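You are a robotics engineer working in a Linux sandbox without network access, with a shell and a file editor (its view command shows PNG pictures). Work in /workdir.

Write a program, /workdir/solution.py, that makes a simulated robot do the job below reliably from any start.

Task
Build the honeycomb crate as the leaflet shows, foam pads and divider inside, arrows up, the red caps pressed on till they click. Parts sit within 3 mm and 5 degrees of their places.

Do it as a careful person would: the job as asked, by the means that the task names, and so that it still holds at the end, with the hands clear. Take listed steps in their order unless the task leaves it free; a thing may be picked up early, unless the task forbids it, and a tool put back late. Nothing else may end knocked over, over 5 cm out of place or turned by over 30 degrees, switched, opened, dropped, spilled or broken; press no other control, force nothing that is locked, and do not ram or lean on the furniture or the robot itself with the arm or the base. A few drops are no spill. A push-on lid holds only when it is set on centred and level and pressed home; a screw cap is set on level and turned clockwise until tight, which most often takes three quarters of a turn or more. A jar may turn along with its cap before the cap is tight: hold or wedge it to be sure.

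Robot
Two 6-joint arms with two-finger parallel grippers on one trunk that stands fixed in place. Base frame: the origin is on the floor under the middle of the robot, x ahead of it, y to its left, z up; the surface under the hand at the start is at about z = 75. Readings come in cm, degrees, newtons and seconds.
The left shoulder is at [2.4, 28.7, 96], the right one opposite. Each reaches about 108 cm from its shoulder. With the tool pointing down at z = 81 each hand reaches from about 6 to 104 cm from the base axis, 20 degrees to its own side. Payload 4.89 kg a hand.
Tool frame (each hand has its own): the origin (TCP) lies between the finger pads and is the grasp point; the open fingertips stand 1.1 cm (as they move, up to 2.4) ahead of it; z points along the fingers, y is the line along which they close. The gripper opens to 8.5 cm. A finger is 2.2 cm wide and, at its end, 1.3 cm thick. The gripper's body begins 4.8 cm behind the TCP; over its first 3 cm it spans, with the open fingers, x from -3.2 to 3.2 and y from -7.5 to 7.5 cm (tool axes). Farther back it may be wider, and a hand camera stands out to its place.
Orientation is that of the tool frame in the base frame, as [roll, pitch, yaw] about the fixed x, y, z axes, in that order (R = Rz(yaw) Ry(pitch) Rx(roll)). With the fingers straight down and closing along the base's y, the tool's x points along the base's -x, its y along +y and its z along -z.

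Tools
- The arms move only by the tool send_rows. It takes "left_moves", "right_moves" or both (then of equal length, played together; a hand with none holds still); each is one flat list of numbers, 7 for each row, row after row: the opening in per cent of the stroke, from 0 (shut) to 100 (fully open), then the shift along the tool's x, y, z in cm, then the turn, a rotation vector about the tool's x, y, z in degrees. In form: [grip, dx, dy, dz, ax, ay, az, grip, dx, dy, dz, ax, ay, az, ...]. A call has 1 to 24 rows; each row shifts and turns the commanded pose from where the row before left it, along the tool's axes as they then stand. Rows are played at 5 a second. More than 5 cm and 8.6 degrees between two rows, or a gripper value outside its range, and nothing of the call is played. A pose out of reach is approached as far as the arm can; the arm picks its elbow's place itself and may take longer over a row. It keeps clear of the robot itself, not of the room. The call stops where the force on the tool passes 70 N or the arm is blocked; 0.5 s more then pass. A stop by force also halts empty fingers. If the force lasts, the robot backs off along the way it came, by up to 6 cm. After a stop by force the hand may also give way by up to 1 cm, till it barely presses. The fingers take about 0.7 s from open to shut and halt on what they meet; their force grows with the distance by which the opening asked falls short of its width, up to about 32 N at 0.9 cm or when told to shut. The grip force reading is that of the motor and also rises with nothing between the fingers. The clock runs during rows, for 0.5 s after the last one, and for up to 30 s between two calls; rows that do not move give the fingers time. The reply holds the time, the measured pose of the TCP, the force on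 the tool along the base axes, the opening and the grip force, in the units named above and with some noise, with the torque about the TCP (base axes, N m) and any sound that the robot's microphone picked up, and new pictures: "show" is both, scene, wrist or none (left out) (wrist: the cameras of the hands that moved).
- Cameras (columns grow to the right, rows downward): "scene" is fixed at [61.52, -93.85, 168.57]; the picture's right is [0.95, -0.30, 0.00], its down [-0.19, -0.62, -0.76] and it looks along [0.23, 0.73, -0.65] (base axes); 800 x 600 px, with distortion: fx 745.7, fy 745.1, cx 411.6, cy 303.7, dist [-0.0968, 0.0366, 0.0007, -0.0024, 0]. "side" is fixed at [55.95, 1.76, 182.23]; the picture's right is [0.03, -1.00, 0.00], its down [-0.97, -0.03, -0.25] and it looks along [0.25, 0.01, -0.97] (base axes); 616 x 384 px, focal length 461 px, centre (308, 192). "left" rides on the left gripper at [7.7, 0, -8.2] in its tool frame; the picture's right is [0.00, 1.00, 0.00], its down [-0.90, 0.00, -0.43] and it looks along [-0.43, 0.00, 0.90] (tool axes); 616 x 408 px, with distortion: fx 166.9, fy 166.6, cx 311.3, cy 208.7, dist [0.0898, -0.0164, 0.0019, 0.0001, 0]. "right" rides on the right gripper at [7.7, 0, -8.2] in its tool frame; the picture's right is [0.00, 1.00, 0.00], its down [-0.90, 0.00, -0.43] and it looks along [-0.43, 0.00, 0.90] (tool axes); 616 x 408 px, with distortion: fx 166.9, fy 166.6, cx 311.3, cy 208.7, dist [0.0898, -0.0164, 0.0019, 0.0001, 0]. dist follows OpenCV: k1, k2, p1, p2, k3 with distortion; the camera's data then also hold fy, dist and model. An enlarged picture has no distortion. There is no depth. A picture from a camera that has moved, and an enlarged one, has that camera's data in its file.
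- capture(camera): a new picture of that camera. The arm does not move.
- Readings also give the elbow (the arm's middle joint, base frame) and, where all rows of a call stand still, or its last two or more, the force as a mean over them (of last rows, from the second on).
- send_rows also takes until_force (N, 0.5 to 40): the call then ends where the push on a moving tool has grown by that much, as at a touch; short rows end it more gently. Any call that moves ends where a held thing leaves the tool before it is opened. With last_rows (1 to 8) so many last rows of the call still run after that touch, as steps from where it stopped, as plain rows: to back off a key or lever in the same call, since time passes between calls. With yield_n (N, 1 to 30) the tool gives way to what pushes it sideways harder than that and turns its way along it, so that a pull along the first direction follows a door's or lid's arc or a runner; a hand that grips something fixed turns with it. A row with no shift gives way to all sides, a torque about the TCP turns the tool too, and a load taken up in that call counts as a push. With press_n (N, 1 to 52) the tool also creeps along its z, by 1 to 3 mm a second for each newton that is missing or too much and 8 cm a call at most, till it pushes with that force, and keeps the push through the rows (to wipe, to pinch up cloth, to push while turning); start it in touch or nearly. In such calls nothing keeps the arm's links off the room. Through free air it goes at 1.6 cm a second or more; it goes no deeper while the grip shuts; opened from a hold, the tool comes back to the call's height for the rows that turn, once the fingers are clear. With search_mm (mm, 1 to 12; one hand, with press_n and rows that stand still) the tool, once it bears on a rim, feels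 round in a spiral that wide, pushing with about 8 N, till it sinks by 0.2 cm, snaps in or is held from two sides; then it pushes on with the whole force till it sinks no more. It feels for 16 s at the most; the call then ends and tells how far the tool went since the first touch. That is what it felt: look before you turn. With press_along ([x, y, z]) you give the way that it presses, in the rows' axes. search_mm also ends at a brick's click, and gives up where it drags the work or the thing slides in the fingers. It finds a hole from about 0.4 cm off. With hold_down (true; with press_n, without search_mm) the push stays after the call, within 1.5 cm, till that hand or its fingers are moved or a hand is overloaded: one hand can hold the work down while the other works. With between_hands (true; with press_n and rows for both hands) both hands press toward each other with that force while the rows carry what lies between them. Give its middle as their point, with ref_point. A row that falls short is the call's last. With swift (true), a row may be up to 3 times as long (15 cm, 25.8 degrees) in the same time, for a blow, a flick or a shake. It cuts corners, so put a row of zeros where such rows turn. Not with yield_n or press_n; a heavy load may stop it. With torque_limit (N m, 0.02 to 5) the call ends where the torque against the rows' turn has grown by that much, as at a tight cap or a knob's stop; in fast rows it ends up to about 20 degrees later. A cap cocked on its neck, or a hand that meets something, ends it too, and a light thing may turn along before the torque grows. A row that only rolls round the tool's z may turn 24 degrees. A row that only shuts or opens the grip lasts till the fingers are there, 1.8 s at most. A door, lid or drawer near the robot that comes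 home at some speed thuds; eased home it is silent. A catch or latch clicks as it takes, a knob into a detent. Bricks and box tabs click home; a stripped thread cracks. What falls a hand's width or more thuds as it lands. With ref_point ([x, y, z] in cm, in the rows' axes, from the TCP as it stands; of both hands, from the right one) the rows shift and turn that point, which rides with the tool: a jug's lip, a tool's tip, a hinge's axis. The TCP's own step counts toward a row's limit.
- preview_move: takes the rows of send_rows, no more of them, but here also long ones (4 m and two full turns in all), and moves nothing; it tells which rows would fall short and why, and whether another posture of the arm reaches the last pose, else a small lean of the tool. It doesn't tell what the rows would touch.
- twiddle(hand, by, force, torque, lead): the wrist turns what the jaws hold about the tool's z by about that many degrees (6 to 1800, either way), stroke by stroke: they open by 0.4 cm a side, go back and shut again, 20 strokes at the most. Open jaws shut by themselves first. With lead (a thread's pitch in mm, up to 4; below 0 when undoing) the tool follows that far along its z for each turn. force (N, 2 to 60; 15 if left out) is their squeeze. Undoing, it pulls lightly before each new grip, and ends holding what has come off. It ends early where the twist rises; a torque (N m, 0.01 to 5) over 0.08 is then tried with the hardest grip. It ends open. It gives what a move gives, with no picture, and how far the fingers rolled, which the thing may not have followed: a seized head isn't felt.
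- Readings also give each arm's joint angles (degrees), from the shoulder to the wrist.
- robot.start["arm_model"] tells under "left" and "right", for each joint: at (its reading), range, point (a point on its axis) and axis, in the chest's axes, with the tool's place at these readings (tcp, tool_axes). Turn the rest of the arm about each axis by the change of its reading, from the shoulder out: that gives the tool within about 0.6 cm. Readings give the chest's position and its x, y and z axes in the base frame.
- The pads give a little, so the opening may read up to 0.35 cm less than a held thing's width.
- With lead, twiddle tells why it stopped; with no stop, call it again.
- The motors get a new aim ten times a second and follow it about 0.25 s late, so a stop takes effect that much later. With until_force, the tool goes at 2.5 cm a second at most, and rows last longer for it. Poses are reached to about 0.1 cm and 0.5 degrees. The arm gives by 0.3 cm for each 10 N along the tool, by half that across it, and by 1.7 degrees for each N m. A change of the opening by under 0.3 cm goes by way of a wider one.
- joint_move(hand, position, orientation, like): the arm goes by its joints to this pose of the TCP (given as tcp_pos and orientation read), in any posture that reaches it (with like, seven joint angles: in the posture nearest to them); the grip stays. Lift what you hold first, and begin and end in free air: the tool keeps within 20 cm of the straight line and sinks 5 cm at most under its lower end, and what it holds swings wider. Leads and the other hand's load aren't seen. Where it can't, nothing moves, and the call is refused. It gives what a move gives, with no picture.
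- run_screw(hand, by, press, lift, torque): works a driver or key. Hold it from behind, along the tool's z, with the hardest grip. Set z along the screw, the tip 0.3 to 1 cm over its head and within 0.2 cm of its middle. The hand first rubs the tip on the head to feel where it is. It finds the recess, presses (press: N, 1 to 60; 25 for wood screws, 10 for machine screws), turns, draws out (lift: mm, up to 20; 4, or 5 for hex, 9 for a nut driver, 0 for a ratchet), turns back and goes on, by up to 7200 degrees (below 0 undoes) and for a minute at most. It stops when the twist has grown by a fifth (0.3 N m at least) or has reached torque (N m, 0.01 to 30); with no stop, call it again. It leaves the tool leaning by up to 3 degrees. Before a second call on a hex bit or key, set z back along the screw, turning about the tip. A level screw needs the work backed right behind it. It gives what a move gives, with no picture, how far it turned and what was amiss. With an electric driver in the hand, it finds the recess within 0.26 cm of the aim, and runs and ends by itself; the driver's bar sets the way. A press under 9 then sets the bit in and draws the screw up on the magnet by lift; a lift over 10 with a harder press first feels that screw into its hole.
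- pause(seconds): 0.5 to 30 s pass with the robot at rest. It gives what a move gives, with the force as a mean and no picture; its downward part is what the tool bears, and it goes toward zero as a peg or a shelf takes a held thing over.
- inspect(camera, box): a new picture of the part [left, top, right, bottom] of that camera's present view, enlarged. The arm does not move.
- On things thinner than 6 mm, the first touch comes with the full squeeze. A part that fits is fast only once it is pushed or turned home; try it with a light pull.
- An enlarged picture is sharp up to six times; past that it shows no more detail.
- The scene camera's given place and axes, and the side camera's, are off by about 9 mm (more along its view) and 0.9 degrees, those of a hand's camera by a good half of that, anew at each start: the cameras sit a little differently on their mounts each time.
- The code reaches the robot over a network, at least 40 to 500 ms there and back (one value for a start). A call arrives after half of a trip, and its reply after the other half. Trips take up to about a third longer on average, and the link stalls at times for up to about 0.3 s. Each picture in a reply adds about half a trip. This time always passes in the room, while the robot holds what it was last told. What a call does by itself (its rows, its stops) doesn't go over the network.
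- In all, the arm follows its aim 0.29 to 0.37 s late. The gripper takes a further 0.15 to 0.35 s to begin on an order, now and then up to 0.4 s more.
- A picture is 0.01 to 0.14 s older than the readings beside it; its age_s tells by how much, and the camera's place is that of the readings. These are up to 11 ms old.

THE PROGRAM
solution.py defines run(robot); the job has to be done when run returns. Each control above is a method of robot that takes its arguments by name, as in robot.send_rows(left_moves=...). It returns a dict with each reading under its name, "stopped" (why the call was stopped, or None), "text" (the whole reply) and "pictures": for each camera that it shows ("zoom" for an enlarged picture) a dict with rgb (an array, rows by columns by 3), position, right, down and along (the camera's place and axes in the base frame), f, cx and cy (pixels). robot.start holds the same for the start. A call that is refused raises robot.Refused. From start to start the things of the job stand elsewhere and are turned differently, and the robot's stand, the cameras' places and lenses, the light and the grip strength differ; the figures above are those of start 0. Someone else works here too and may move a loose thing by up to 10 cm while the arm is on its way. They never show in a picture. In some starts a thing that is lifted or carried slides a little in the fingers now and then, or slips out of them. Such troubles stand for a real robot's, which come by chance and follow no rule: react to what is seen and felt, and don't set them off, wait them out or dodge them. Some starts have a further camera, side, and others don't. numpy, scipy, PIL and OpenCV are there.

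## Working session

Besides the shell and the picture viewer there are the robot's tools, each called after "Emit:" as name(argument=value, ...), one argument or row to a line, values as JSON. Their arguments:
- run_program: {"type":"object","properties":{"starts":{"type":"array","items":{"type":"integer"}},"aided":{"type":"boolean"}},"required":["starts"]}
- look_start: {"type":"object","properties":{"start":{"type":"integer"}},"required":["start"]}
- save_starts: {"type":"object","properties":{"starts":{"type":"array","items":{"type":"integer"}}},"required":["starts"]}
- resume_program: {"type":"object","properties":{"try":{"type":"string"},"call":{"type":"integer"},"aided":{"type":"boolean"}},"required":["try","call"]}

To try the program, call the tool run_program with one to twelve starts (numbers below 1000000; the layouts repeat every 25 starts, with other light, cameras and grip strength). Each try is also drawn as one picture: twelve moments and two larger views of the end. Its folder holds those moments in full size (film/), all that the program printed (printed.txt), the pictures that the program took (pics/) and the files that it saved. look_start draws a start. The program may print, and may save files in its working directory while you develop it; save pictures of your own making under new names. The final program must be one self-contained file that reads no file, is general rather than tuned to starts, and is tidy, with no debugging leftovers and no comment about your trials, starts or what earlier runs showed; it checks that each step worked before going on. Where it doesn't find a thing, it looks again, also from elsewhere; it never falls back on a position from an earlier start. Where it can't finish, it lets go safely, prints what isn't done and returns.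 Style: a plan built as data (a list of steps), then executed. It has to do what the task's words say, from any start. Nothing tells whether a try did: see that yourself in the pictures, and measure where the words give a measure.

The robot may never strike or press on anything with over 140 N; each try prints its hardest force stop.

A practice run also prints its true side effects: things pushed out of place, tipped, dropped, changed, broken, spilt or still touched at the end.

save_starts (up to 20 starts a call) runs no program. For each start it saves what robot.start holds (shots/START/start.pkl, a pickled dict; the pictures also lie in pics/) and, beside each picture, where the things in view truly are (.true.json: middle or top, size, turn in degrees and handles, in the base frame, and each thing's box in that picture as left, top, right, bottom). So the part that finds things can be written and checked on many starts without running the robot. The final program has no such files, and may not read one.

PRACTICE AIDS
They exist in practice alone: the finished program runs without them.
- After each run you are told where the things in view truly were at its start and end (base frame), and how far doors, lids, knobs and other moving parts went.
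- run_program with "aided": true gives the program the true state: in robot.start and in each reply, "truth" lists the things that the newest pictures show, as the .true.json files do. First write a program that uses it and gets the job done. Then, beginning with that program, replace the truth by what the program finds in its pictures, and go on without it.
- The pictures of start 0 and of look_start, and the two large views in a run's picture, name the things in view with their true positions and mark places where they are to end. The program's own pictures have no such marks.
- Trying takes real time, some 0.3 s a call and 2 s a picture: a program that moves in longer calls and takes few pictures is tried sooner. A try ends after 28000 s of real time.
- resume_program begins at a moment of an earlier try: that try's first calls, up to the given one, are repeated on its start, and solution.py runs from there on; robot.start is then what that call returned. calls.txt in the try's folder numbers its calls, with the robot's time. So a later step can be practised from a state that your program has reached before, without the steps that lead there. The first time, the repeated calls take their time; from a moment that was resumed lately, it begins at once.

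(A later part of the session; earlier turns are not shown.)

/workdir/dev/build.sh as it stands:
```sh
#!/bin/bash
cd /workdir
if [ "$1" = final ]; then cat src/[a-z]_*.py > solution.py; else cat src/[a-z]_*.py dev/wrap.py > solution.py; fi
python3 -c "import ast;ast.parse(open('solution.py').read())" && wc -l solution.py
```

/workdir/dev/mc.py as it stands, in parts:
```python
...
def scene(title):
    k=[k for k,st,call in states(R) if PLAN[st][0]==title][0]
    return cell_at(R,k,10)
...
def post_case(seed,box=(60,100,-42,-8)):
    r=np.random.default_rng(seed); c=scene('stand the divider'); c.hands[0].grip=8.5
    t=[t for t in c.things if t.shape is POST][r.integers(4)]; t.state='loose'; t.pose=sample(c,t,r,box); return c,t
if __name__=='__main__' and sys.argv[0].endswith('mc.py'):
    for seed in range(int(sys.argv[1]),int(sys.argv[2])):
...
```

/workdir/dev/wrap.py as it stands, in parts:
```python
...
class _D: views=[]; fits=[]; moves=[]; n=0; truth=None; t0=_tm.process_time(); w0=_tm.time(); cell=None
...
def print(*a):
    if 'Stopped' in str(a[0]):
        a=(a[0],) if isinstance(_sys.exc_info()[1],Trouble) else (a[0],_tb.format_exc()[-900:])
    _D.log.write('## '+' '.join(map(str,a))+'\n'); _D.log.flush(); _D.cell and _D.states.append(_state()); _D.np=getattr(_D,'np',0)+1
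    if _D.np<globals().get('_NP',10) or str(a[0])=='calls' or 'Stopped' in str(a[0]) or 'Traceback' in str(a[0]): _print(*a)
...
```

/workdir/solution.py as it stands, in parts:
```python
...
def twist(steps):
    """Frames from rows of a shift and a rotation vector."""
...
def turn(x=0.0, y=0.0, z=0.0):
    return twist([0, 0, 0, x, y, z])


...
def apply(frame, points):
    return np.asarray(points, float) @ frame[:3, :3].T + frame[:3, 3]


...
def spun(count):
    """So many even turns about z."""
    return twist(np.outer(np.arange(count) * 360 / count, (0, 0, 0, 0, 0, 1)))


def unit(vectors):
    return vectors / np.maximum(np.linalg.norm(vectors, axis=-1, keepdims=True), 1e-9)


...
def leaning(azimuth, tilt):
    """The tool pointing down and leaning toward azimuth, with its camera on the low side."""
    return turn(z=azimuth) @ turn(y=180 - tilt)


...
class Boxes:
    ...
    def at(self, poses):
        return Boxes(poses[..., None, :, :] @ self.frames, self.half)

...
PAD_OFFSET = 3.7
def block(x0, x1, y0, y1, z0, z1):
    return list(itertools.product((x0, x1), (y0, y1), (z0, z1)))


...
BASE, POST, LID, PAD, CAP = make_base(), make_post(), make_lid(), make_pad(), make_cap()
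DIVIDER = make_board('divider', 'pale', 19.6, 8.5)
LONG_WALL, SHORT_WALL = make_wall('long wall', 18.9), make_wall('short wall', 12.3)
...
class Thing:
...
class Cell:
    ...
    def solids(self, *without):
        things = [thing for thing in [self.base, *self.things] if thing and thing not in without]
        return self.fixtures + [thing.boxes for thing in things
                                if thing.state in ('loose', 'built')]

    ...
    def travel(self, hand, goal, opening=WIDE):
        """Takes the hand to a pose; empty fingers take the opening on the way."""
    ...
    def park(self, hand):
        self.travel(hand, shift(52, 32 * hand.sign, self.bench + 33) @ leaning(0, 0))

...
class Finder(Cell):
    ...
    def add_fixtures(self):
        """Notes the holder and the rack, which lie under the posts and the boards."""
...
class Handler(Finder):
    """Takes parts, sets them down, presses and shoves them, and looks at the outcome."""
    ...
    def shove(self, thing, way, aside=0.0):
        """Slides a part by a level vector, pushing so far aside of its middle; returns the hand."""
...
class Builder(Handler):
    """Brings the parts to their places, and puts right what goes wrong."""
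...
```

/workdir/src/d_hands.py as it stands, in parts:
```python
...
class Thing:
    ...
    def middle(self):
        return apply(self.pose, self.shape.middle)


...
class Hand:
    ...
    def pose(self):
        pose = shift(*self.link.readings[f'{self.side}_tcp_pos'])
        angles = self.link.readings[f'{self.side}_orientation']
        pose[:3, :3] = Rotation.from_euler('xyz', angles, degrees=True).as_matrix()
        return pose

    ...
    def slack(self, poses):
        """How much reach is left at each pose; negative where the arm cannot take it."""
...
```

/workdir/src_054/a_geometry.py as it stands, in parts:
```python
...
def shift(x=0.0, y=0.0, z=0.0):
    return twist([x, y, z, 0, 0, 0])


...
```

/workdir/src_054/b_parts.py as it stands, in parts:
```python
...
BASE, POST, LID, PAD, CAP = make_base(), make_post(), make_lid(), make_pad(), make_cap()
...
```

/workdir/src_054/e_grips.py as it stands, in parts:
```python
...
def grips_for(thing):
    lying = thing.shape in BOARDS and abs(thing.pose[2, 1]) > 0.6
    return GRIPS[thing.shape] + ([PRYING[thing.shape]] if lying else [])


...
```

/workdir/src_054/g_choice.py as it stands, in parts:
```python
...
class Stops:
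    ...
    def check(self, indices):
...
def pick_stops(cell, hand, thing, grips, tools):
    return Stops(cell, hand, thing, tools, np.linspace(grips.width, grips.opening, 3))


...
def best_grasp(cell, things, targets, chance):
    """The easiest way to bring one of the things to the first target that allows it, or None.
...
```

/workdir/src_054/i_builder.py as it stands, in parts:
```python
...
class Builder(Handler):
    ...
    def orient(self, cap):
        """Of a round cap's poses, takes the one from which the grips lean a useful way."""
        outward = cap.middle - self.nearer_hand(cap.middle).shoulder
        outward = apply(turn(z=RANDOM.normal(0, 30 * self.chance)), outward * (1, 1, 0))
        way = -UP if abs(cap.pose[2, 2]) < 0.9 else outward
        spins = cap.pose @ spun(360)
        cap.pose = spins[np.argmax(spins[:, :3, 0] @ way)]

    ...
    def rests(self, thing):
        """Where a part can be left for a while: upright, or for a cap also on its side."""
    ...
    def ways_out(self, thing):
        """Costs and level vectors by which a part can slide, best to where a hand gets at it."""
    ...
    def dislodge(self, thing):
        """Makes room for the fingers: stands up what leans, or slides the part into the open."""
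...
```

```bash
cd /workdir && cat > dev/farcap.py <<'EOF'
exec(open('/workdir/dev/mc.py').read().split("if __name__")[0])
def case(x,y):
    c=scene('bring the caps within reach'); c.hands[0].grip=8.5
    caps=[t for t in c.things if t.shape is CAP]
    t=caps[0]; t.pose=shift(x,y,c.bench)
    for o,p in zip(caps[1:],((89.1,35),(89.2,28),(92.6,-7.9))): o.pose=shift(*p,c.bench)
    return c,t
if __name__=='__main__' and sys.argv[0].endswith('farcap.py'):
    c,t=case(104.9,0.2)
    print('base',c.base.pose[:3,3].round(1),c.bench, CAP.size)
    for gi,g in enumerate(grips_for(t)):
        c.orient(t)
        for h in c.hands:
            p=pick_stops(c,h,t,g,t.pose@g.approaches); n0=np.isfinite(p.costs).sum(); p.check(np.arange(len(p.costs)))
            ok=np.isfinite(p.costs); tl=t.pose@g.approaches
            print(gi,h.side,len(ok),n0,ok.sum(),'best slack',h.slack(tl).max().round(1), np.degrees(np.arccos(-tl[ok,2,2])).round()[:8])
    t0=time.time(); print('grasp',c.best_grasp([t],c.rests(t)) is not None,time.time()-t0)
    print([(round(k,1),w.round(1)) for k,w in c.ways_out(t)])
    op=c.point_at
    def pa(thing,tools,way,costs=0.0):
        h=op(thing,tools,way,costs)
        print(' point_at',way.round(1),h and (h.side,h.pose[:3,3].round(1),round(np.degrees(np.arccos(-h.pose[2,2]))),h.slack(h.pose[None]).round(1)))
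        return h
    c.point_at=pa
    for k in range(3):
        t.pose=shift(104.9,.2,c.bench); t.state='loose'; c.moves=k; c.dislodge(t); print(k,t.middle.round(1))
EOF
timeout 200 python3 dev/farcap.py; sed -n 60,166p src/d_hands.py
```

```text
        self.shoulder = points[0] + link.readings['chest position']
        self.upper_arm = np.linalg.norm(np.cross(points[3] - points[1], axes[1]))
        self.forearm = np.linalg.norm(np.cross(points[4] - points[3], axes[1]))
        self.offset = (points[5] - points[0]) @ axes[1]
        self.wrist = abs((points[6] - points[5]) @ axes[5])
        self.length = abs((model['tcp'] - points[5]) @ axes[6])

    @property
    def pose(self):
        pose = shift(*self.link.readings[f'{self.side}_tcp_pos'])
        angles = self.link.readings[f'{self.side}_orientation']
        pose[:3, :3] = Rotation.from_euler('xyz', angles, degrees=True).as_matrix()
        return pose

    @property
    def opening(self):
        return self.link.readings[f'{self.side}_width']

    @property
    def force(self):
        return np.array(self.link.readings[f'{self.side}_ft_force'])

    def knuckles(self, poses):
        """The frames where the first two wrist axes cross: x along the second, y the first."""
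        wrist = poses[:, :3, 3] - self.length * poses[:, :3, 2]
        x, y, _ = (wrist - self.shoulder).T
        bearing = np.arctan2(y, x) - np.arcsin(self.offset / np.maximum(np.hypot(x, y), 20))
        across = np.c_[-np.sin(bearing), np.cos(bearing), 0 * x]
        out = unit(np.cross(poses[:, :3, 2], across))
        frames = np.tile(np.eye(4), (len(poses), 1, 1))
        frames[:, :3] = np.stack([out, across, np.cross(out, across), wrist - self.wrist * out], 2)
        return frames

    def rolls(self, poses):
        out = self.knuckles(poses)[:, :3, 0]
        return np.degrees(np.arctan2((poses[:, :3, 1] * out).sum(1),
                                     -(poses[:, :3, 0] * out).sum(1)))

    def forearms(self, knuckles):
        """The frames at the forearm's end, with x toward the elbow, and how far the arm spans."""
        across = knuckles[:, :3, 1]
        joint = knuckles[:, :3, 3] - self.offset * across
        span = np.linalg.norm(joint - self.shoulder, axis=1, keepdims=True)
        back = (self.shoulder - joint) / span
        cosine = ((span ** 2 + self.forearm ** 2 - self.upper_arm ** 2)
                  / (2 * span * self.forearm)).clip(-1, 1)
        to_elbow = cosine * back + np.sqrt(1 - cosine ** 2) * np.cross(across, back)
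        frames = knuckles.copy()
        frames[:, :3] = np.stack([to_elbow, across, np.cross(to_elbow, across), joint], 2)
        return frames, span[:, 0]

    def slack(self, poses):
        """How much reach is left at each pose; negative where the arm cannot take it."""
        knuckles = self.knuckles(poses)
        forearms, span = self.forearms(knuckles)
        along, _, across = np.einsum('nij,ni->jn', forearms[:, :3, :3], knuckles[:, :3, 0])
        unfolded = np.abs(np.degrees(np.arctan2(across, along)) - 13.5)
        sideways = np.abs((poses[:, :3, 2] * knuckles[:, :3, 1]).sum(1))
        return np.min([self.upper_arm + self.forearm - 0.5 - span, span - 25,
                       0.3 * (unfolded - 16), 20 * (0.87 - sideways),
                       0.3 * (169 - np.abs(self.rolls(poses)))], axis=0)

    def body(self, poses, opening):
        """The boxes of the gripper, the wrist, the forearm and the elbow at each pose."""
        knuckles = self.knuckles(poses)
        housings = Boxes.spanning((-6, 10, -4, 4, -4, 4), (-4, 4, 0, 19 * self.sign, -4, 4))
        forearm = Boxes.spanning((0, self.forearm + 5, -5, 5, -5, 5),
                                 (self.forearm - 7, self.forearm + 7, 0, -21 * self.sign, -7, 7))
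        return Boxes.join([gripper_boxes(opening).at(poses), housings.at(knuckles),
                           forearm.at(self.forearms(knuckles)[0])])

    def boxes_at(self, pose, opening):
        body = self.body(pose[None], opening)
        return Boxes(body.frames[0], body.half)

    @property
    def boxes(self):
        return self.boxes_at(self.pose, self.opening)

    def burden(self, pose):
        """The boxes of the load, if there is one, with the tool at the pose."""
        return [self.load.thing.shape.solids.at(pose @ self.load.hold)] if self.load else []

    def play(self, poses, **guards):
        """Goes through the poses; tells whether it fell short. Notices a load that is lost."""
        grip = min(100, 100 * self.grip / WIDE)
        rows = [[grip, *change[:3, 3], *rotation_vector(change)]
                for change in inv([self.aim, *poses[:-1]]) @ poses]
        stopped = self.link.play(self.side, rows, **guards)
        short = bool(stopped) or np.greater(difference(self.pose, poses[-1]), (1.2, 2.5)).any()
        self.aim = self.pose if short else poses[-1].copy()
        if self.load and (self.opening < 0.6 * self.load.width or 'left the' in (stopped or '')):
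            thing = self.load.thing
            thing.state, thing.pose, self.load = 'lost', self.pose @ self.load.hold, None
            raise Trouble(f'the {thing.shape.name} slipped out of the fingers')
        return short

    def move(self, *waypoints, step=3.0, **guards):
        """Goes straight from waypoint to waypoint; tells whether the move was cut short."""
        self.aim[:3, 3] = self.pose[:3, 3]
        poses = [self.aim]
        for waypoint in waypoints:
            poses += [*between(poses[-1], waypoint, step, 7.0), waypoint]
        poses = poses[1:-1] if guards else poses[1:] + poses[-1:]
        return any(self.play(poses[first:first + ROWS], **guards)
                   for first in range(0, len(poses), ROWS))
Traceback (most recent call last):
  File "/workdir/dev/farcap.py", line 9, in <module>
    c,t=case(104.9,0.2)
        ~~~~^^^^^^^^^^^
  File "/workdir/dev/farcap.py", line 3, in case
    c=scene('bring the caps within reach'); c.hands[0].grip=8.5
  File "<string>", line 7, in scene
IndexError: list index out of range
```

```bash
cd /workdir && python3 - <<'EOF'
import glob,json,cv2,numpy as np
fs=sorted(glob.glob('runs/058_start345/pics/*_zoom.png'))
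print(len(fs)); print(open(fs[0].replace('png','json')).read()[:600])
sel=[f for f in fs if 131<=int(f.split('/')[-1][:3])<=202][:24]
ims=[]
for f in sel:
    im=cv2.imread(f); s=250/max(im.shape[:2]); im=cv2.resize(im,None,fx=s,fy=s,interpolation=cv2.INTER_AREA)
    im=cv2.copyMakeBorder(im,0,max(0,200-im.shape[0]),0,250-im.shape[1],cv2.BORDER_CONSTANT)[:200]
    cv2.putText(im,f.split('/')[-1][:3],(3,14),0,0.5,(0,255,255),2); ims.append(im)
while len(ims)%6: ims.append(0*ims[0])
cv2.imwrite('/tmp/m.png',np.vstack([np.hstack(ims[i:i+6]) for i in range(0,len(ims),6)]))
EOF
```

```text
194
{"position": [58.74, 8.47, 112.62], "right": [0.0014, 1.0, 0.002], "down": [0.7944, -0.0023, 0.6074], "along": [0.6074, 0.0008, -0.7944], "f": 180.0, "cx": 313.0, "cy": 212.4, "age_s": 0.02}
```

View /tmp/m.png

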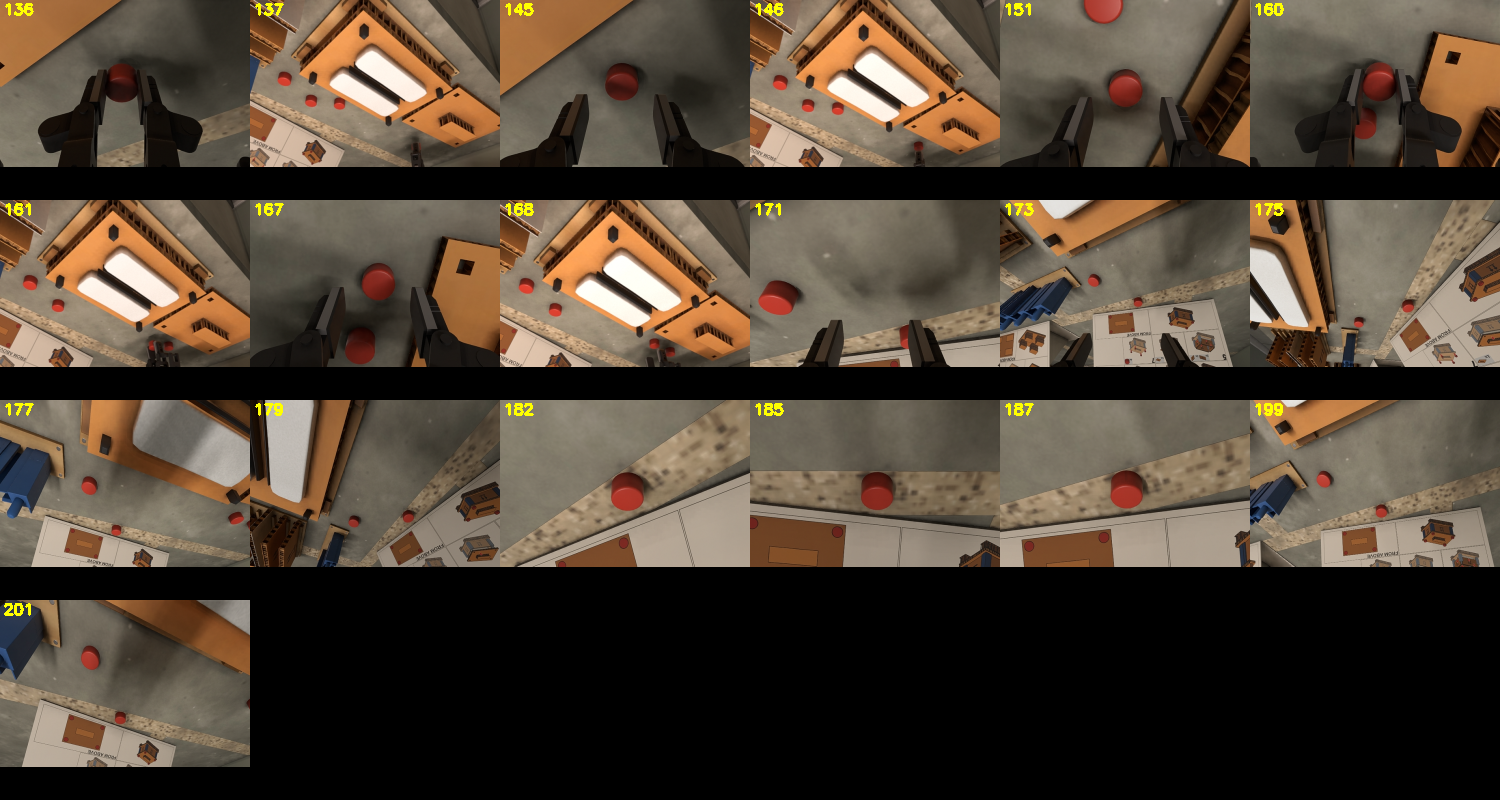

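```bash
cd /workdir && cat dev/rec.py | head -40; ls -d runs/05[0-5]_* | tr '\n' ' ' | cut -c1-900; ls runs/*/rec.pkl | tail -30 | tr '\n' ' '
```

```text
exec(open('/workdir/dev/t.py').read()); exec(open('/workdir/dev/fake.py').read())
SN={s.name:s for s in (BASE,POST,LID,PAD,CAP,*BOARDS)}
class Rec:
    def __init__(s,d):
        s.d='/workdir/runs/'+d; s.r=pickle.load(open(s.d+'/rec.pkl','rb')); s.c={}
        s.cams={h:Camera(e,b) for h,(e,b) in s.r['cams'].items()}
        s.base=s.r['base']
    def v(s,i):
        if i not in s.c:
            d=s.r['views'][i]; pic=dict(d['pic'],rgb=cv2.imread(f'{s.d}/v{i}.png')[:,:,::-1])
            s.c[i]=View(pic,s.cams[d['side']],d['tool'],Boxes(*d['body'])); t=d['truth'] or []
            s.c[i].truth=t['things'] if isinstance(t,dict) else t
        return s.c[i]
    def m(s,k):
        f=s.r['fits'][k]; return Matcher(SN[f['shape']],[s.v(i) for i in f['views']],[Boxes(*b) for b in f['others']]),f
    def showfit(s,ks,sc=1,nc=2):
        ims=[];names=[]
        for k in ks:
            m,f=s.m(k)
            for i in range(len(m.views)): ims.append(overlay(m,f['result'],i,sc)); names.append(f"fit{k} v{f['views'][i]}")
        sheet(ims,nc,names=names)
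    def showviews(s,ids,nc=3,sc=1):
        sheet([cv2.resize(cv2.imread(f'{s.d}/v{i}.png'),None,fx=sc,fy=sc) for i in ids],nc,names=[f'v{i}' for i in ids])
_w=open('/workdir/dev/wrap.py').read(); _SN=SN; exec(_w[_w.index('def _restore'):_w.index('_D.states=[]')])
def cell_at(R,k,n=0):
    s=R.r['states'][k]; r=Fake(n); c=Builder(r); c.fake=r; r.st.update(s['readings']); c.link.readings=dict(r.st); _restore(c,s)
    c.assigned=[t for t in c.things if t.place is not None]; return c
def states(R): return [(k,s['step'],s['call']) for k,s in enumerate(R.r['states'])]
runs/050_start167819 runs/050_start278920 runs/050_start389021 runs/050_start490122 runs/050_start501223 runs/050_start612324 runs/050_start623415 runs/050_start723425 runs/050_start734516 runs/050_start834526 runs/050_start845617 runs/050_start956718 runs/051_start278920 runs/051_start389021 runs/051_start501223 runs/051_start623415 runs/052_start160 runs/052_start167819 runs/052_start2167 runs/052_start389021 runs/052_start501223 runs/052_start612324 runs/053_start160 runs/053_start167819 runs/053_start2167 runs/053_start389021 runs/053_start501223 runs/053_start612324 runs/054_start300 runs/054_start301 runs/054_start302 runs/054_start303 runs/054_start304 runs/054_start305 runs/054_start306 runs/054_start307 runs/054_start308 runs/054_start309 runs/054_start310 runs/054_start311 runs/055_start25 runs/055_start27 runs/055_start29 runs/055_start30 runs/055_start304 runs/055_start31 run
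runs/046_start152/rec.pkl runs/046_start153/rec.pkl runs/051_start278920/rec.pkl runs/051_start389021/rec.pkl runs/051_start501223/rec.pkl runs/051_start623415/rec.pkl runs/052_start160/rec.pkl runs/052_start167819/rec.pkl runs/052_start2167/rec.pkl runs/052_start389021/rec.pkl runs/052_start501223/rec.pkl runs/052_start612324/rec.pkl runs/053_start160/rec.pkl runs/053_start167819/rec.pkl runs/053_start2167/rec.pkl runs/053_start389021/rec.pkl runs/053_start501223/rec.pkl runs/053_start612324/rec.pkl runs/055_start25/rec.pkl runs/055_start27/rec.pkl runs/055_start29/rec.pkl runs/055_start30/rec.pkl runs/055_start304/rec.pkl runs/055_start31/rec.pkl runs/055_start32/rec.pkl runs/055_start34/rec.pkl runs/055_start35/rec.pkl runs/055_start36/rec.pkl runs/055_start38/rec.pkl runs/055_start39/rec.pkl 
```

```bash
cd /workdir && python3 - <<'EOF'
s=open('dev/farcap.py').read()
s=s.replace("c=scene('bring the caps within reach'); c.hands[0].grip=8.5","c=scene('stand the divider'); c.hands[0].grip=8.5\n    for o in c.things:\n        if o.shape is POST: o.pose,o.state,o.place=o.home,'loose',None")
open('dev/farcap.py','w').write(s)
EOF
timeout 200 python3 dev/farcap.py
```

```text
base [75.1  4.1 80.3] 74.99160241064058 [2.78 2.78 1.8 ]
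0 left 1872 5 0 best slack 1.0 []
0 right 1872 4 0 best slack 0.8 []
1 left 4104 1 0 best slack 1.3 []
1 right 4104 3 0 best slack 0.7 []
grasp False 0.3028590679168701
[(np.float64(1.0), array([-1.4,  3.5,  0. ])), (np.float64(1.0), array([-3.5,  1.5,  0. ])), (np.float64(0.8), array([-2.8, -1.1,  0. ])), (np.float64(1.4), array([-2.1, -4.8,  0. ])), (np.float64(1.4), array([-0. ,  5.2,  0. ])), (np.float64(1.0), array([-3.7, -0. ,  0. ]))]
 point_at [-4.  0.  0.] ('left', array([102.9,   0.6,  80. ]), 47, array([0.7]))
0 [100.9   0.2  75.9]
 point_at [-2.9  2.9  0. ] None
 point_at [-3.4 -3.4  0. ] None
 point_at [-0.   5.5  0. ] ('left', array([103.,   1.,  80.]), 47, array([0.8]))
1 [104.9   5.7  75.9]
 point_at [-2.9  2.9  0. ] None
 point_at [-3.4 -3.4  0. ] None
 point_at [ -0. -10.   0.] None
 point_at [-2.9  2.9  0. ] None
 point_at [-3.5 -3.5  0. ] None
 point_at [ -0.  -10.2   0. ] None
 point_at [-4.  0.  0.] None
 point_at [-4. -0.  0.] ('left', array([103.1,   0.4,  80. ]), 47, array([0.4]))
2 [100.9   0.2  75.9]
```

```bash
cd /workdir && dev/build.sh && cat >> solution.py <<'EOF'
_WALL=420
_dr=Handler.drag; _dn=[0]
def _drag(self,thing,spots,way,costs):
    if _dn[0]>=3: raise RuntimeError('enough')
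    _D.log.write(f'## drag {thing.middle} {way}\n'); h=_dr(self,thing,spots,way,costs); _dn[0]+=bool(h); return h
Handler.drag=_drag
EOF
```

```text
2722 solution.py
```

Emit:
run_program(
  starts=[345],
  aided=true,
)

```text
start 345: the program ran to its end; ended at 691 s after 287 calls; force stops 0; side effects: none; picture: runs/059_start345/film.png
truly, at the start (base frame, cm): corner post middle [90.5, -16.0, 82.1], turned -90.0 degrees; corner post middle [90.5, -20.0, 82.1], turned 0.0 degrees; corner post middle [89.5, -25.0, 82.1], turned 90.0 degrees; corner post middle [89.5, -31.0, 82.1], turned 180.0 degrees; short wall middle [66.4, -24.5, 80.8], turned -90.0 degrees; short wall middle [69.7, -24.5, 80.8], turned -90.0 degrees; white divider middle [73.0, -24.5, 80.0], turned -90.0 degrees; long wall middle [76.3, -24.5, 80.8], turned -90.0 degrees; long wall middle [79.6, -24.5, 80.8], turned -90.0 degrees; foam pad middle [90.7, 32.6, 76.0], turned -90.0 degrees; foam pad middle [97.8, 33.4, 76.0], turned -93.0 degrees; crate lid middle [74.8, 34.5, 77.2], turned -85.0 degrees; corner cap middle [90.8, 13.3, 75.9], turned 9.0 degrees; corner cap middle [91.3, 6.2, 75.9], turned -26.0 degrees; corner cap middle [95.3, 0.5, 75.9], turned 11.0 degrees; corner cap middle [92.6, -7.9, 75.9], turned 38.0 degrees
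truly, at the end (base frame, cm): corner post middle [81.8, -6.0, 86.6], turned 90.0 degrees; corner post middle [68.5, -5.9, 86.6], turned 1.0 degrees; corner post middle [81.9, 14.0, 86.6], turned -180.0 degrees; corner post middle [68.5, 14.0, 86.6], turned -90.0 degrees; short wall middle [66.4, -24.5, 80.8], turned -90.0 degrees; short wall middle [69.7, -24.5, 80.8], turned -90.0 degrees; white divider middle [73.0, -24.5, 80.0], turned -90.0 degrees; long wall middle [76.3, -24.5, 80.8], turned -90.0 degrees; long wall middle [79.6, -24.5, 80.8], turned -90.0 degrees; foam pad middle [78.9, 4.0, 81.3], turned -91.0 degrees; foam pad middle [71.6, 4.0, 81.3], turned -90.0 degrees; crate lid middle [74.8, 34.5, 77.2], turned -85.0 degrees; corner cap middle [89.0, 36.0, 75.9], turned -2.0 degrees; corner cap middle [89.3, 28.9, 75.9], turned -33.0 degrees; corner cap middle [94.8, 28.8, 75.9], turned 40.0 degrees; corner cap middle [94.1, 39.9, 75.9], turned 83.0 degrees
again
Stopped: out of time. Not done: _force=force)
           ~~~~~~~~~^^^^^^^^^^^^^^^^^^^^^^^^^^^^^^^^^^^^^^^^^
  File "solution.py", line 993, in move
    return any(self.play(poses[first:first + ROWS], **guards)
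               for first in range(0, len(poses), ROWS))
  File "solution.py", line 993, in <genexpr>
    return any(self.play(poses[first:first + ROWS], **guards)
               ~~~~~~~~~^^^^^^^^^^^^^^^^^^^^^^^^^^^^^^^^^^^^^
  File "solution.py", line 977, in play
    stopped = self.link.play(self.side, rows, **guards)
  File "solution.py", line 873, in play
    self.readings = self.robot.send_rows(**moves, **guards)
                    ~~~~~~~~~~~~~~~~~~~~^^^^^^^^^^^^^^^^^^^
  File "solution.py", line 2632, in call
    if _tm.time()-_D.w0>globals().get('_WALL',2100): raise RuntimeError('out of time')
                                                     ^^^^^^^^^^^^^^^^^^^^^^^^^^^^^^^^^
RuntimeError: out of time

get('_script',_run)(_Robot(robot))
         ~~~~~~~~~~~~~~~~~~~~~~~~~~~~~^^^^^^^^^^^^^^^
  File "solution.py", line 2621, in run
    builder.withdraw()
    ~~~~~~~~~~~~~~~~^^
  File "solution.py", line 2572, in withdraw
    self.park_empty_hands()
    ~~~~~~~~~~~~~~~~~~~~~^^
  File "solution.py", line 1382, in park_empty_hands
    self.park(hand)
    ~~~~~~~~~^^^^^^
  File "solution.py", line 1375, in park
    self.travel(hand, shift(52, 32 * hand.sign, self.bench + 33) @ leaning(0, 0))
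    ~~~~~~~~~~~^^^^^^^^^^^^^^^^^^^^^^^^^^^^^^^^^^^^^^^^^^^^^^^^^^^^^^^^^^^^^^^^^^
  File "solution.py", line 1369, in travel
    if hand.move(*waypoints):
       ~~~~~~~~~^^^^^^^^^^^^
  File "solution.py", line 993, in move
    return any(self.play(poses[first:first + ROWS], **guards)
               for first in range(0, len(poses), ROWS))
  File "solution.py", line 993, in <genexpr>
    return any(self.play(poses[first:first + ROWS], **guards)
               ~~~~~~~~~^^^^^^^^^^^^^^^^^^^^^^^^^^^^^^^^^^^^^
  File "solution.py", line 977, in play
    stopped = self.link.play(self.side, rows, **guards)
  File "solution.py", line 873, in play
    self.readings = self.robot.send_rows(**moves, **guards)
                    ~~~~~~~~~~~~~~~~~~~~^^^^^^^^^^^^^^^^^^^
  File "solution.py", line 2632, in call
    if _tm.time()-_D.w0>globals().get('_WALL',2100): raise RuntimeError('out of time')
                                                     ^^^^^^^^^^^^^^^^^^^^^^^^^^^^^^^^^
RuntimeError: out of time

calls 287 pictures 81 cpu 72 clock 690.8 wall 421 threads 2
```

```bash
cd /workdir && cp dev/final_056.py solution.py && cat runs/059_start345/printed.txt | head -5 | cut -c1-200; grep -n "^##\|^==" runs/059_start345/log.txt | cut -c1-160 | head -20; awk '/^== 4 /,/^== 5 /' runs/059_start345/log.txt | grep -v "^   fit" | cut -c1-190 | sed -n '36,100p'
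```

```text
  #164 left [93.54, 40.48, 83.41] [-0.6 -0.3 -0.1] stopped in row 18 (left hand): the held thing left the tool; the comma []
the cap slipped out of the fingers; trying again
Stopped: out of time. Not done: _force=force)
           ~~~~~~~~~^^^^^^^^^^^^^^^^^^^^^^^^^^^^^^^^^^^^^^^^^
  File "solution.py", line 993, in move
1:== 0 find the base
35:== 1 find the parts
89:== 2 lay a foam pad
117:== 3 lay a foam pad
153:== 4 bring the caps within reach
214:##   #164 left [93.54, 40.48, 83.41] [-0.6 -0.3 -0.1] stopped in row 18 (left hand): the held thing left the tool; the comma []
215:## the cap slipped out of the fingers; trying again
257:== 5 set a corner post
290:== 6 set a corner post
321:== 7 set a corner post
353:== 8 set a corner post
384:== 9 stand the divider
386:## Stopped: out of time. Not done: _force=force)
404:## get('_script',_run)(_Robot(robot))
437:## calls 287 pictures 81 cpu 72 clock 690.8 wall 421 threads 2
152 t=369.0 left rows=1 6 p=[89.15, 29.31, 78.13] o=[179.9, -9.8, -75.0] w=2.81 F=[0.6 0.6 0.1]  
153 t=370.6 left rows=2 4 p=[89.18, 29.29, 77.71] o=[179.9, -9.8, -75.0] w=2.81 F=[ 0.  -0.2  0.7] stopped in row 2 (left hand): the force on the tool changed by as much as was asked; the co
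154 t=372.2 left rows=1  p=[89.18, 29.29, 77.71] o=[179.9, -9.8, -75.0] w=4.61 F=[-0.3 -0.3 -0.3]  
155 t=374.8 left rows=7 10 p=[89.08, 29.26, 81.21] o=[-180.0, -9.8, -75.0] w=4.61 F=[ 0.1 -0.1 -0.7]  
158 t=383.2 left rows=23  p=[94.77, 0.82, 81.78] o=[179.7, 20.1, 155.0] w=4.61 F=[ 0.3  0.5 -0.5]  
160 t=386.8 left rows=8 6 p=[94.89, 0.74, 78.17] o=[179.7, 20.1, 155.1] w=4.61 F=[-0.1 -0.9 -0.3]  
161 t=388.2 left rows=1 6 p=[94.73, 0.8, 77.91] o=[179.7, 20.1, 155.1] w=4.61 F=[ 1.1  0.6 -0.1]  
162 t=390.1 left rows=1  p=[94.72, 0.78, 77.9] o=[179.7, 20.1, 155.1] w=2.8 F=[-0.2 -0.7  0.8]  
163 t=392.4 left rows=6 20 p=[94.62, 0.74, 80.82] o=[179.7, 20.1, 155.1] w=2.8 F=[-1.4  0.3  0.4]  
164 t=397.2 left rows=18  p=[93.54, 40.48, 83.41] o=[-179.7, 20.1, -149.9] w=0.0 F=[-0.6 -0.3 -0.1] stopped in row 18 (left hand): the held thing left the tool; the commanded pose is now the
##   #164 left [93.54, 40.48, 83.41] [-0.6 -0.3 -0.1] stopped in row 18 (left hand): the held thing left the tool; the comma []
## the cap slipped out of the fingers; trying again
165 t=400.4 left rows=10  p=[93.08, 39.91, 100.33] o=[180.0, 11.9, -140.0] w=8.55 F=[ 0.1 -0.1 -0.7]  
167 t=404.5 left rows=10  p=[93.68, 37.85, 94.44] o=[-180.0, 24.1, -100.5] w=8.55 F=[ 0.4 -1.3  1.1]  
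169 t=409.0 left rows=13  p=[84.08, 37.35, 98.03] o=[179.7, 35.9, -160.2] w=8.55 F=[ 0.8  0.4 -0.1]  
171 t=412.2 left rows=7  p=[91.55, 39.49, 94.44] o=[180.0, 23.9, -160.3] w=8.55 F=[ 0.9  0.  -0.6]  
173 t=431.0 left rows=8  p=[95.53, 28.85, 93.08] o=[180.0, 11.9, 180.0] w=8.55 F=[ 0.9  0.3 -0.1]  
175 t=435.6 left rows=13  p=[91.45, 23.52, 98.69] o=[-180.0, 24.1, -120.4] w=8.55 F=[0.3 0.2 0.2]  
177 t=439.3 left rows=8  p=[95.45, 29.38, 93.08] o=[-180.0, 12.1, -140.3] w=8.55 F=[0.7 0.  0.1]  
179 t=447.3 left rows=17  p=[91.07, -7.19, 87.84] o=[179.8, 19.8, 149.5] w=4.62 F=[-0.6  0.9 -1.3]  
180 t=450.9 left rows=13 10 p=[91.73, -7.59, 81.82] o=[179.8, 19.8, 149.5] w=4.62 F=[0.5 0.3 0.5]  
182 t=453.2 left rows=1 6 p=[91.95, -7.51, 81.68] o=[179.8, 19.8, 149.6] w=4.62 F=[-0.5  0.2  1.1]  
183 t=455.7 left rows=7 6 p=[91.95, -7.52, 78.55] o=[179.8, 19.8, 149.6] w=4.62 F=[ 0.6 -0.5  0.2]  
184 t=457.0 left rows=1 6 p=[91.98, -7.63, 78.39] o=[179.8, 19.8, 149.6] w=4.62 F=[-0.7 -0.1  0.5]  
185 t=458.3 left rows=1 6 p=[91.91, -7.49, 78.14] o=[179.8, 19.8, 149.6] w=4.62 F=[-1.1 -0.6 -0.1]  
186 t=459.6 left rows=1 6 p=[91.92, -7.49, 78.25] o=[179.8, 19.8, 149.6] w=4.64 F=[-0.2 -0.3  0.4]  
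187 t=461.4 left rows=1  p=[91.91, -7.5, 78.33] o=[179.8, 19.8, 149.6] w=2.81 F=[ 0.5 -0.5  0. ]  
188 t=463.7 left rows=6 20 p=[91.91, -7.62, 81.25] o=[179.8, 19.8, 149.6] w=2.81 F=[-1.   0.1 -1.1]  
189 t=469.2 left rows=21  p=[93.59, 39.87, 82.24] o=[179.9, 19.9, -165.3] w=2.81 F=[ 0.3 -0.2  0.7]  
190 t=471.1 left rows=4 10 p=[93.35, 39.74, 80.71] o=[180.0, 19.9, -165.3] w=2.81 F=[ 0.  -0.6 -0.2]  
   hold cap True 0.07 0.0 
193 t=475.2 left rows=5 6 p=[93.35, 39.63, 78.69] o=[180.0, 19.9, -165.3] w=2.81 F=[ 0.  -0.8 -0.3]  
194 t=476.6 left rows=1 6 p=[93.3, 39.72, 78.62] o=[180.0, 19.9, -165.3] w=2.81 F=[-0.1  0.4  0.3]  
195 t=478.2 left rows=2 4 p=[93.27, 39.66, 78.26] o=[180.0, 19.9, -165.3] w=2.81 F=[ 0.4 -0.1  0.9] stopped in row 2 (left hand): the force on the tool changed by as much as was asked; the c
196 t=479.9 left rows=1  p=[93.27, 39.66, 78.25] o=[180.0, 19.9, -165.3] w=4.65 F=[ 1.  -0.7 -0.7]  
197 t=482.4 left rows=7 10 p=[93.22, 39.63, 81.82] o=[180.0, 19.9, -165.3] w=4.65 F=[ 0.8 -0.7 -0.2]  
== 5 set a corner post
```

```bash
cd /workdir && cat > dev/capdrag.py <<'EOF'
_WALL=230; _NP=40
def _truth(robot):
    t=robot.capture(camera='scene')['truth']; return t['things'] if isinstance(t,dict) else t
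def _script(robot):
    b=Builder(robot)
    base=shift(75.17,4.02,80.3)@turn(z=90); b.base=Thing(BASE,base,base,'built'); b.bench=75.0
    tr=robot.start['truth']; tr=tr['things'] if isinstance(tr,dict) else tr
    for t in tr:
        sh={'corner cap':CAP,'foam pad':PAD,'crate lid':LID}.get(t['name'])
        if sh and not any(np.linalg.norm(o.middle-t['centre'])<1.5 for o in b.things):
            p=shift(*t['centre'][:2],75)@turn(z=t['yaw']); b.things.append(Thing(sh,p,p))
    for y,a in ((-30.5,180),(-25.5,90),(-20.5,0),(-15.5,-90)):
        p=shift(90,y,75.8)@turn(z=a); b.things.append(Thing(POST,p,p))
    for x,sh in ((66.4,SHORT_WALL),(69.7,SHORT_WALL),(73,DIVIDER),(76.3,LONG_WALL),(79.6,LONG_WALL)):
        p=shift(x,-24.5,75.8)@turn(z=90); b.things.append(Thing(sh,p,p))
    b.add_fixtures()
    for t,s in zip([t for t in b.things if t.shape is PAD],(-1,1)):
        b.fixtures.append(PAD.solids.at(base@shift(0,s*PAD_OFFSET)))
    for h in b.hands: b.park(h)
    caps=[t for t in b.things if t.shape is CAP]
    cap=min(caps,key=lambda t:np.linalg.norm(t.middle[:2]-(99,0)))
    def see():
        ts=[t for t in _truth(robot) if t['name']=='corner cap']
        t=max(ts,key=lambda t:t['centre'][0]-abs(t['centre'][1])*.3)
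        cap.pose=shift(*t['centre'][:2],75); cap.state='loose'; return np.round(t['centre'],2),t.get('tilt')
    goal=np.array([104.9,0.2])
    for k in range(3):
        way=np.r_[goal-cap.middle[:2],0]
        if np.linalg.norm(way)<0.3: break
        h=b.shove(cap,way); h and b.travel(h,shift(-8,0,10)@h.pose,0); print('shoved',bool(h),see())
        if not h: break
    for k in range(6):
        b.moves=k; cap.pushes=0; before=cap.middle
        if b.best_grasp([cap],b.rests(cap)): print('graspable',before); break
        _D.log.write(f'## drag {before}\n')
        b.dislodge(cap); want=cap.middle-before
        for h in b.hands:
            if h.pose[0,3]>90: b.travel(h,shift(-8,0,10)@h.pose,0)
        print('drag',want[:2],'->',see())
EOF
dev/build.sh && cat dev/capdrag.py >> solution.py; python3 - <<'EOF'
import glob,cv2,numpy as np
fs=sorted(glob.glob('/workdir/runs/058_start345/film/*.png')); print([f.split('/')[-1] for f in fs])
ims=[]
for f in [fs[i] for i in (5,7,8,9,10,11)]:
    im=cv2.imread(f); h,w=im.shape[:2]; ims.append(cv2.resize(im[int(.22*h):int(.82*h),int(.33*w):int(.93*w)],(480,360),interpolation=cv2.INTER_CUBIC))
cv2.imwrite('/tmp/m.png',np.vstack([np.hstack(ims[:3]),np.hstack(ims[3:])]))
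EOF
```

```text
2722 solution.py
['00_0s.png', '01_42s.png', '02_88s.png', '03_205s.png', '04_292s.png', '05_410s.png', '06_576s.png', '07_802s.png', '08_1099s.png', '09_1404s.png', '10_1645s.png', '11_1872s.png']
```

Emit:
run_program(
  starts=[345,320],
  aided=true,
)

```text
start 345: the program ran to its end; ended at 6 s after 3 calls; force stops 0; side effects: none; picture: runs/060_start345/film.png
truly, at the start (base frame, cm): corner post middle [90.5, -16.0, 82.1], turned -90.0 degrees; corner post middle [90.5, -20.0, 82.1], turned 0.0 degrees; corner post middle [89.5, -25.0, 82.1], turned 90.0 degrees; corner post middle [89.5, -31.0, 82.1], turned 180.0 degrees; short wall middle [66.4, -24.5, 80.8], turned -90.0 degrees; short wall middle [69.7, -24.5, 80.8], turned -90.0 degrees; white divider middle [73.0, -24.5, 80.0], turned -90.0 degrees; long wall middle [76.3, -24.5, 80.8], turned -90.0 degrees; long wall middle [79.6, -24.5, 80.8], turned -90.0 degrees; foam pad middle [90.7, 32.6, 76.0], turned -90.0 degrees; foam pad middle [97.8, 33.4, 76.0], turned -93.0 degrees; crate lid middle [74.8, 34.5, 77.2], turned -85.0 degrees; corner cap middle [90.8, 13.3, 75.9], turned 9.0 degrees; corner cap middle [91.3, 6.2, 75.9], turned -26.0 degrees; corner cap middle [95.3, 0.5, 75.9], turned 11.0 degrees; corner cap middle [92.6, -7.9, 75.9], turned 38.0 degrees
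truly, at the end (base frame, cm): corner post middle [90.5, -16.0, 82.1], turned -90.0 degrees; corner post middle [90.5, -20.0, 82.1], turned 0.0 degrees; corner post middle [89.5, -25.0, 82.1], turned 90.0 degrees; corner post middle [89.5, -31.0, 82.1], turned 180.0 degrees; short wall middle [66.4, -24.5, 80.8], turned -90.0 degrees; short wall middle [69.7, -24.5, 80.8], turned -90.0 degrees; white divider middle [73.0, -24.5, 80.0], turned -90.0 degrees; long wall middle [76.3, -24.5, 80.8], turned -90.0 degrees; long wall middle [79.6, -24.5, 80.8], turned -90.0 degrees; foam pad middle [90.7, 32.6, 76.0], turned -90.0 degrees; foam pad middle [97.8, 33.4, 76.0], turned -93.0 degrees; crate lid middle [74.8, 34.5, 77.2], turned -85.0 degrees; corner cap middle [90.8, 13.3, 75.9], turned 9.0 degrees; corner cap middle [91.3, 6.2, 75.9], turned -26.0 degrees; corner cap middle [95.3, 0.5, 75.9], turned 11.0 degrees; corner cap middle [92.6, -7.9, 75.9], turned 38.0 degrees
shoved False (array([95.3,  0.5, 75.9]), 0)
graspable [95.3  0.5 75.9]
calls 3 pictures 0 cpu 1 clock 5.2 wall 5 threads 1

start 320: the program ran to its end; ended at 6 s after 3 calls; force stops 0; side effects: none; picture: runs/060_start320/film.png
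truly, at the start (base frame, cm): corner post middle [90.5, -16.0, 82.1], turned -90.0 degrees; corner post middle [90.5, -20.0, 82.1], turned 0.0 degrees; corner post middle [89.5, -25.0, 82.1], turned 90.0 degrees; corner post middle [89.5, -31.0, 82.1], turned 180.0 degrees; short wall middle [66.4, -24.5, 80.8], turned -90.0 degrees; short wall middle [69.7, -24.5, 80.8], turned -90.0 degrees; white divider middle [73.0, -24.5, 80.0], turned -90.0 degrees; long wall middle [76.3, -24.5, 80.8], turned -90.0 degrees; long wall middle [79.6, -24.5, 80.8], turned -90.0 degrees; foam pad middle [90.7, 32.6, 76.0], turned -90.0 degrees; foam pad middle [97.8, 33.4, 76.0], turned -93.0 degrees; crate lid middle [74.8, 34.5, 77.2], turned -85.0 degrees; corner cap middle [90.8, 13.3, 75.9], turned 9.0 degrees; corner cap middle [91.3, 6.2, 75.9], turned -26.0 degrees; corner cap middle [95.3, 0.5, 75.9], turned 11.0 degrees; corner cap middle [92.6, -7.9, 75.9], turned 38.0 degrees
truly, at the end (base frame, cm): corner post middle [90.5, -16.0, 82.1], turned -90.0 degrees; corner post middle [90.5, -20.0, 82.1], turned 0.0 degrees; corner post middle [89.5, -25.0, 82.1], turned 90.0 degrees; corner post middle [89.5, -31.0, 82.1], turned 180.0 degrees; short wall middle [66.4, -24.5, 80.8], turned -90.0 degrees; short wall middle [69.7, -24.5, 80.8], turned -90.0 degrees; white divider middle [73.0, -24.5, 80.0], turned -90.0 degrees; long wall middle [76.3, -24.5, 80.8], turned -90.0 degrees; long wall middle [79.6, -24.5, 80.8], turned -90.0 degrees; foam pad middle [90.7, 32.6, 76.0], turned -90.0 degrees; foam pad middle [97.8, 33.4, 76.0], turned -93.0 degrees; crate lid middle [74.8, 34.5, 77.2], turned -85.0 degrees; corner cap middle [90.8, 13.3, 75.9], turned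 9.0 degrees; corner cap middle [91.3, 6.2, 75.9], turned -26.0 degrees; corner cap middle [95.3, 0.5, 75.9], turned 11.0 degrees; corner cap middle [92.6, -7.9, 75.9], turned 38.0 degrees
shoved False (array([95.3,  0.5, 75.9]), 0)
graspable [95.3  0.5 75.9]
calls 3 pictures 0 cpu 1 clock 5.7 wall 5 threads 1
```

View /tmp/m.png

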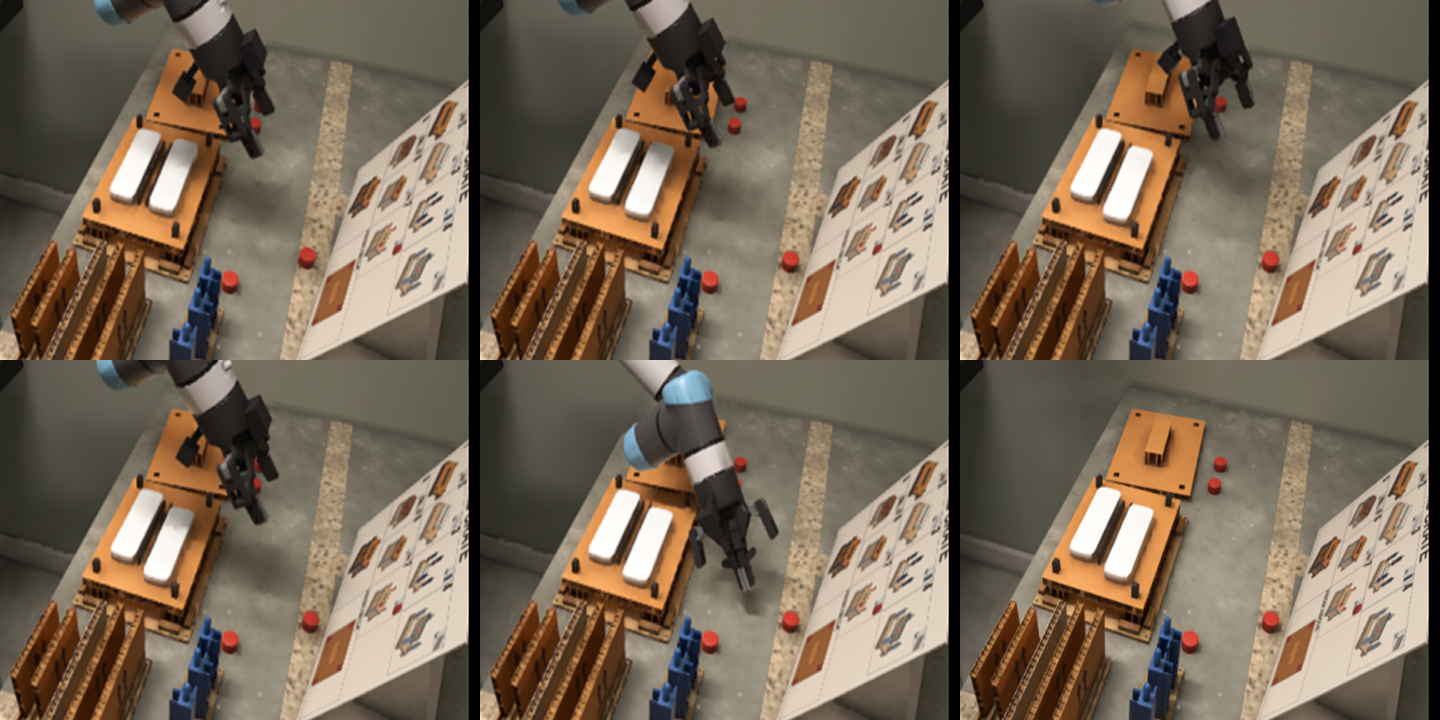

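```bash
cd /workdir && python3 - <<'EOF'
s=open('dev/capdrag.py').read()
s=s.replace("""    goal=np.array([104.9,0.2])
    for k in range(3):
        way=np.r_[goal-cap.middle[:2],0]
        if np.linalg.norm(way)<0.3: break
        h=b.shove(cap,way); h and b.travel(h,shift(-8,0,10)@h.pose,0); print('shoved',bool(h),see())
        if not h: break
""","""    global POKING,TIPS
    old=POKING,TIPS
    SL=twist([[0,0,0,x,y,0] for x in range(-60,61,10) for y in range(-60,61,10) if x*x+y*y<=66**2])
    POKING=(spun(8)[:,None]@leaning(0,0)@SL).reshape(-1,4,4)
    TIPS=np.array([apply(tool, block(-1.1, 1.1, -1.1, 1.1, 1.4, 2.4)) for tool in POKING])
    goal=np.array([104.9,0.2])
    for k in range(4):
        way=np.r_[goal-cap.middle[:2],0]
        if np.linalg.norm(way)<0.3: break
        for f in (0,.5,1,2,3):
            h=b.shove(cap,way-f*unit(way))
            if h: break
        h and b.travel(h,shift(-8,0,10)@h.pose,0); print('shoved',f,bool(h),see())
        if not h: break
    POKING,TIPS=old
""")
open('dev/capdrag.py','w').write(s)
EOF
dev/build.sh && cat dev/capdrag.py >> solution.py
```

```text
2722 solution.py
```

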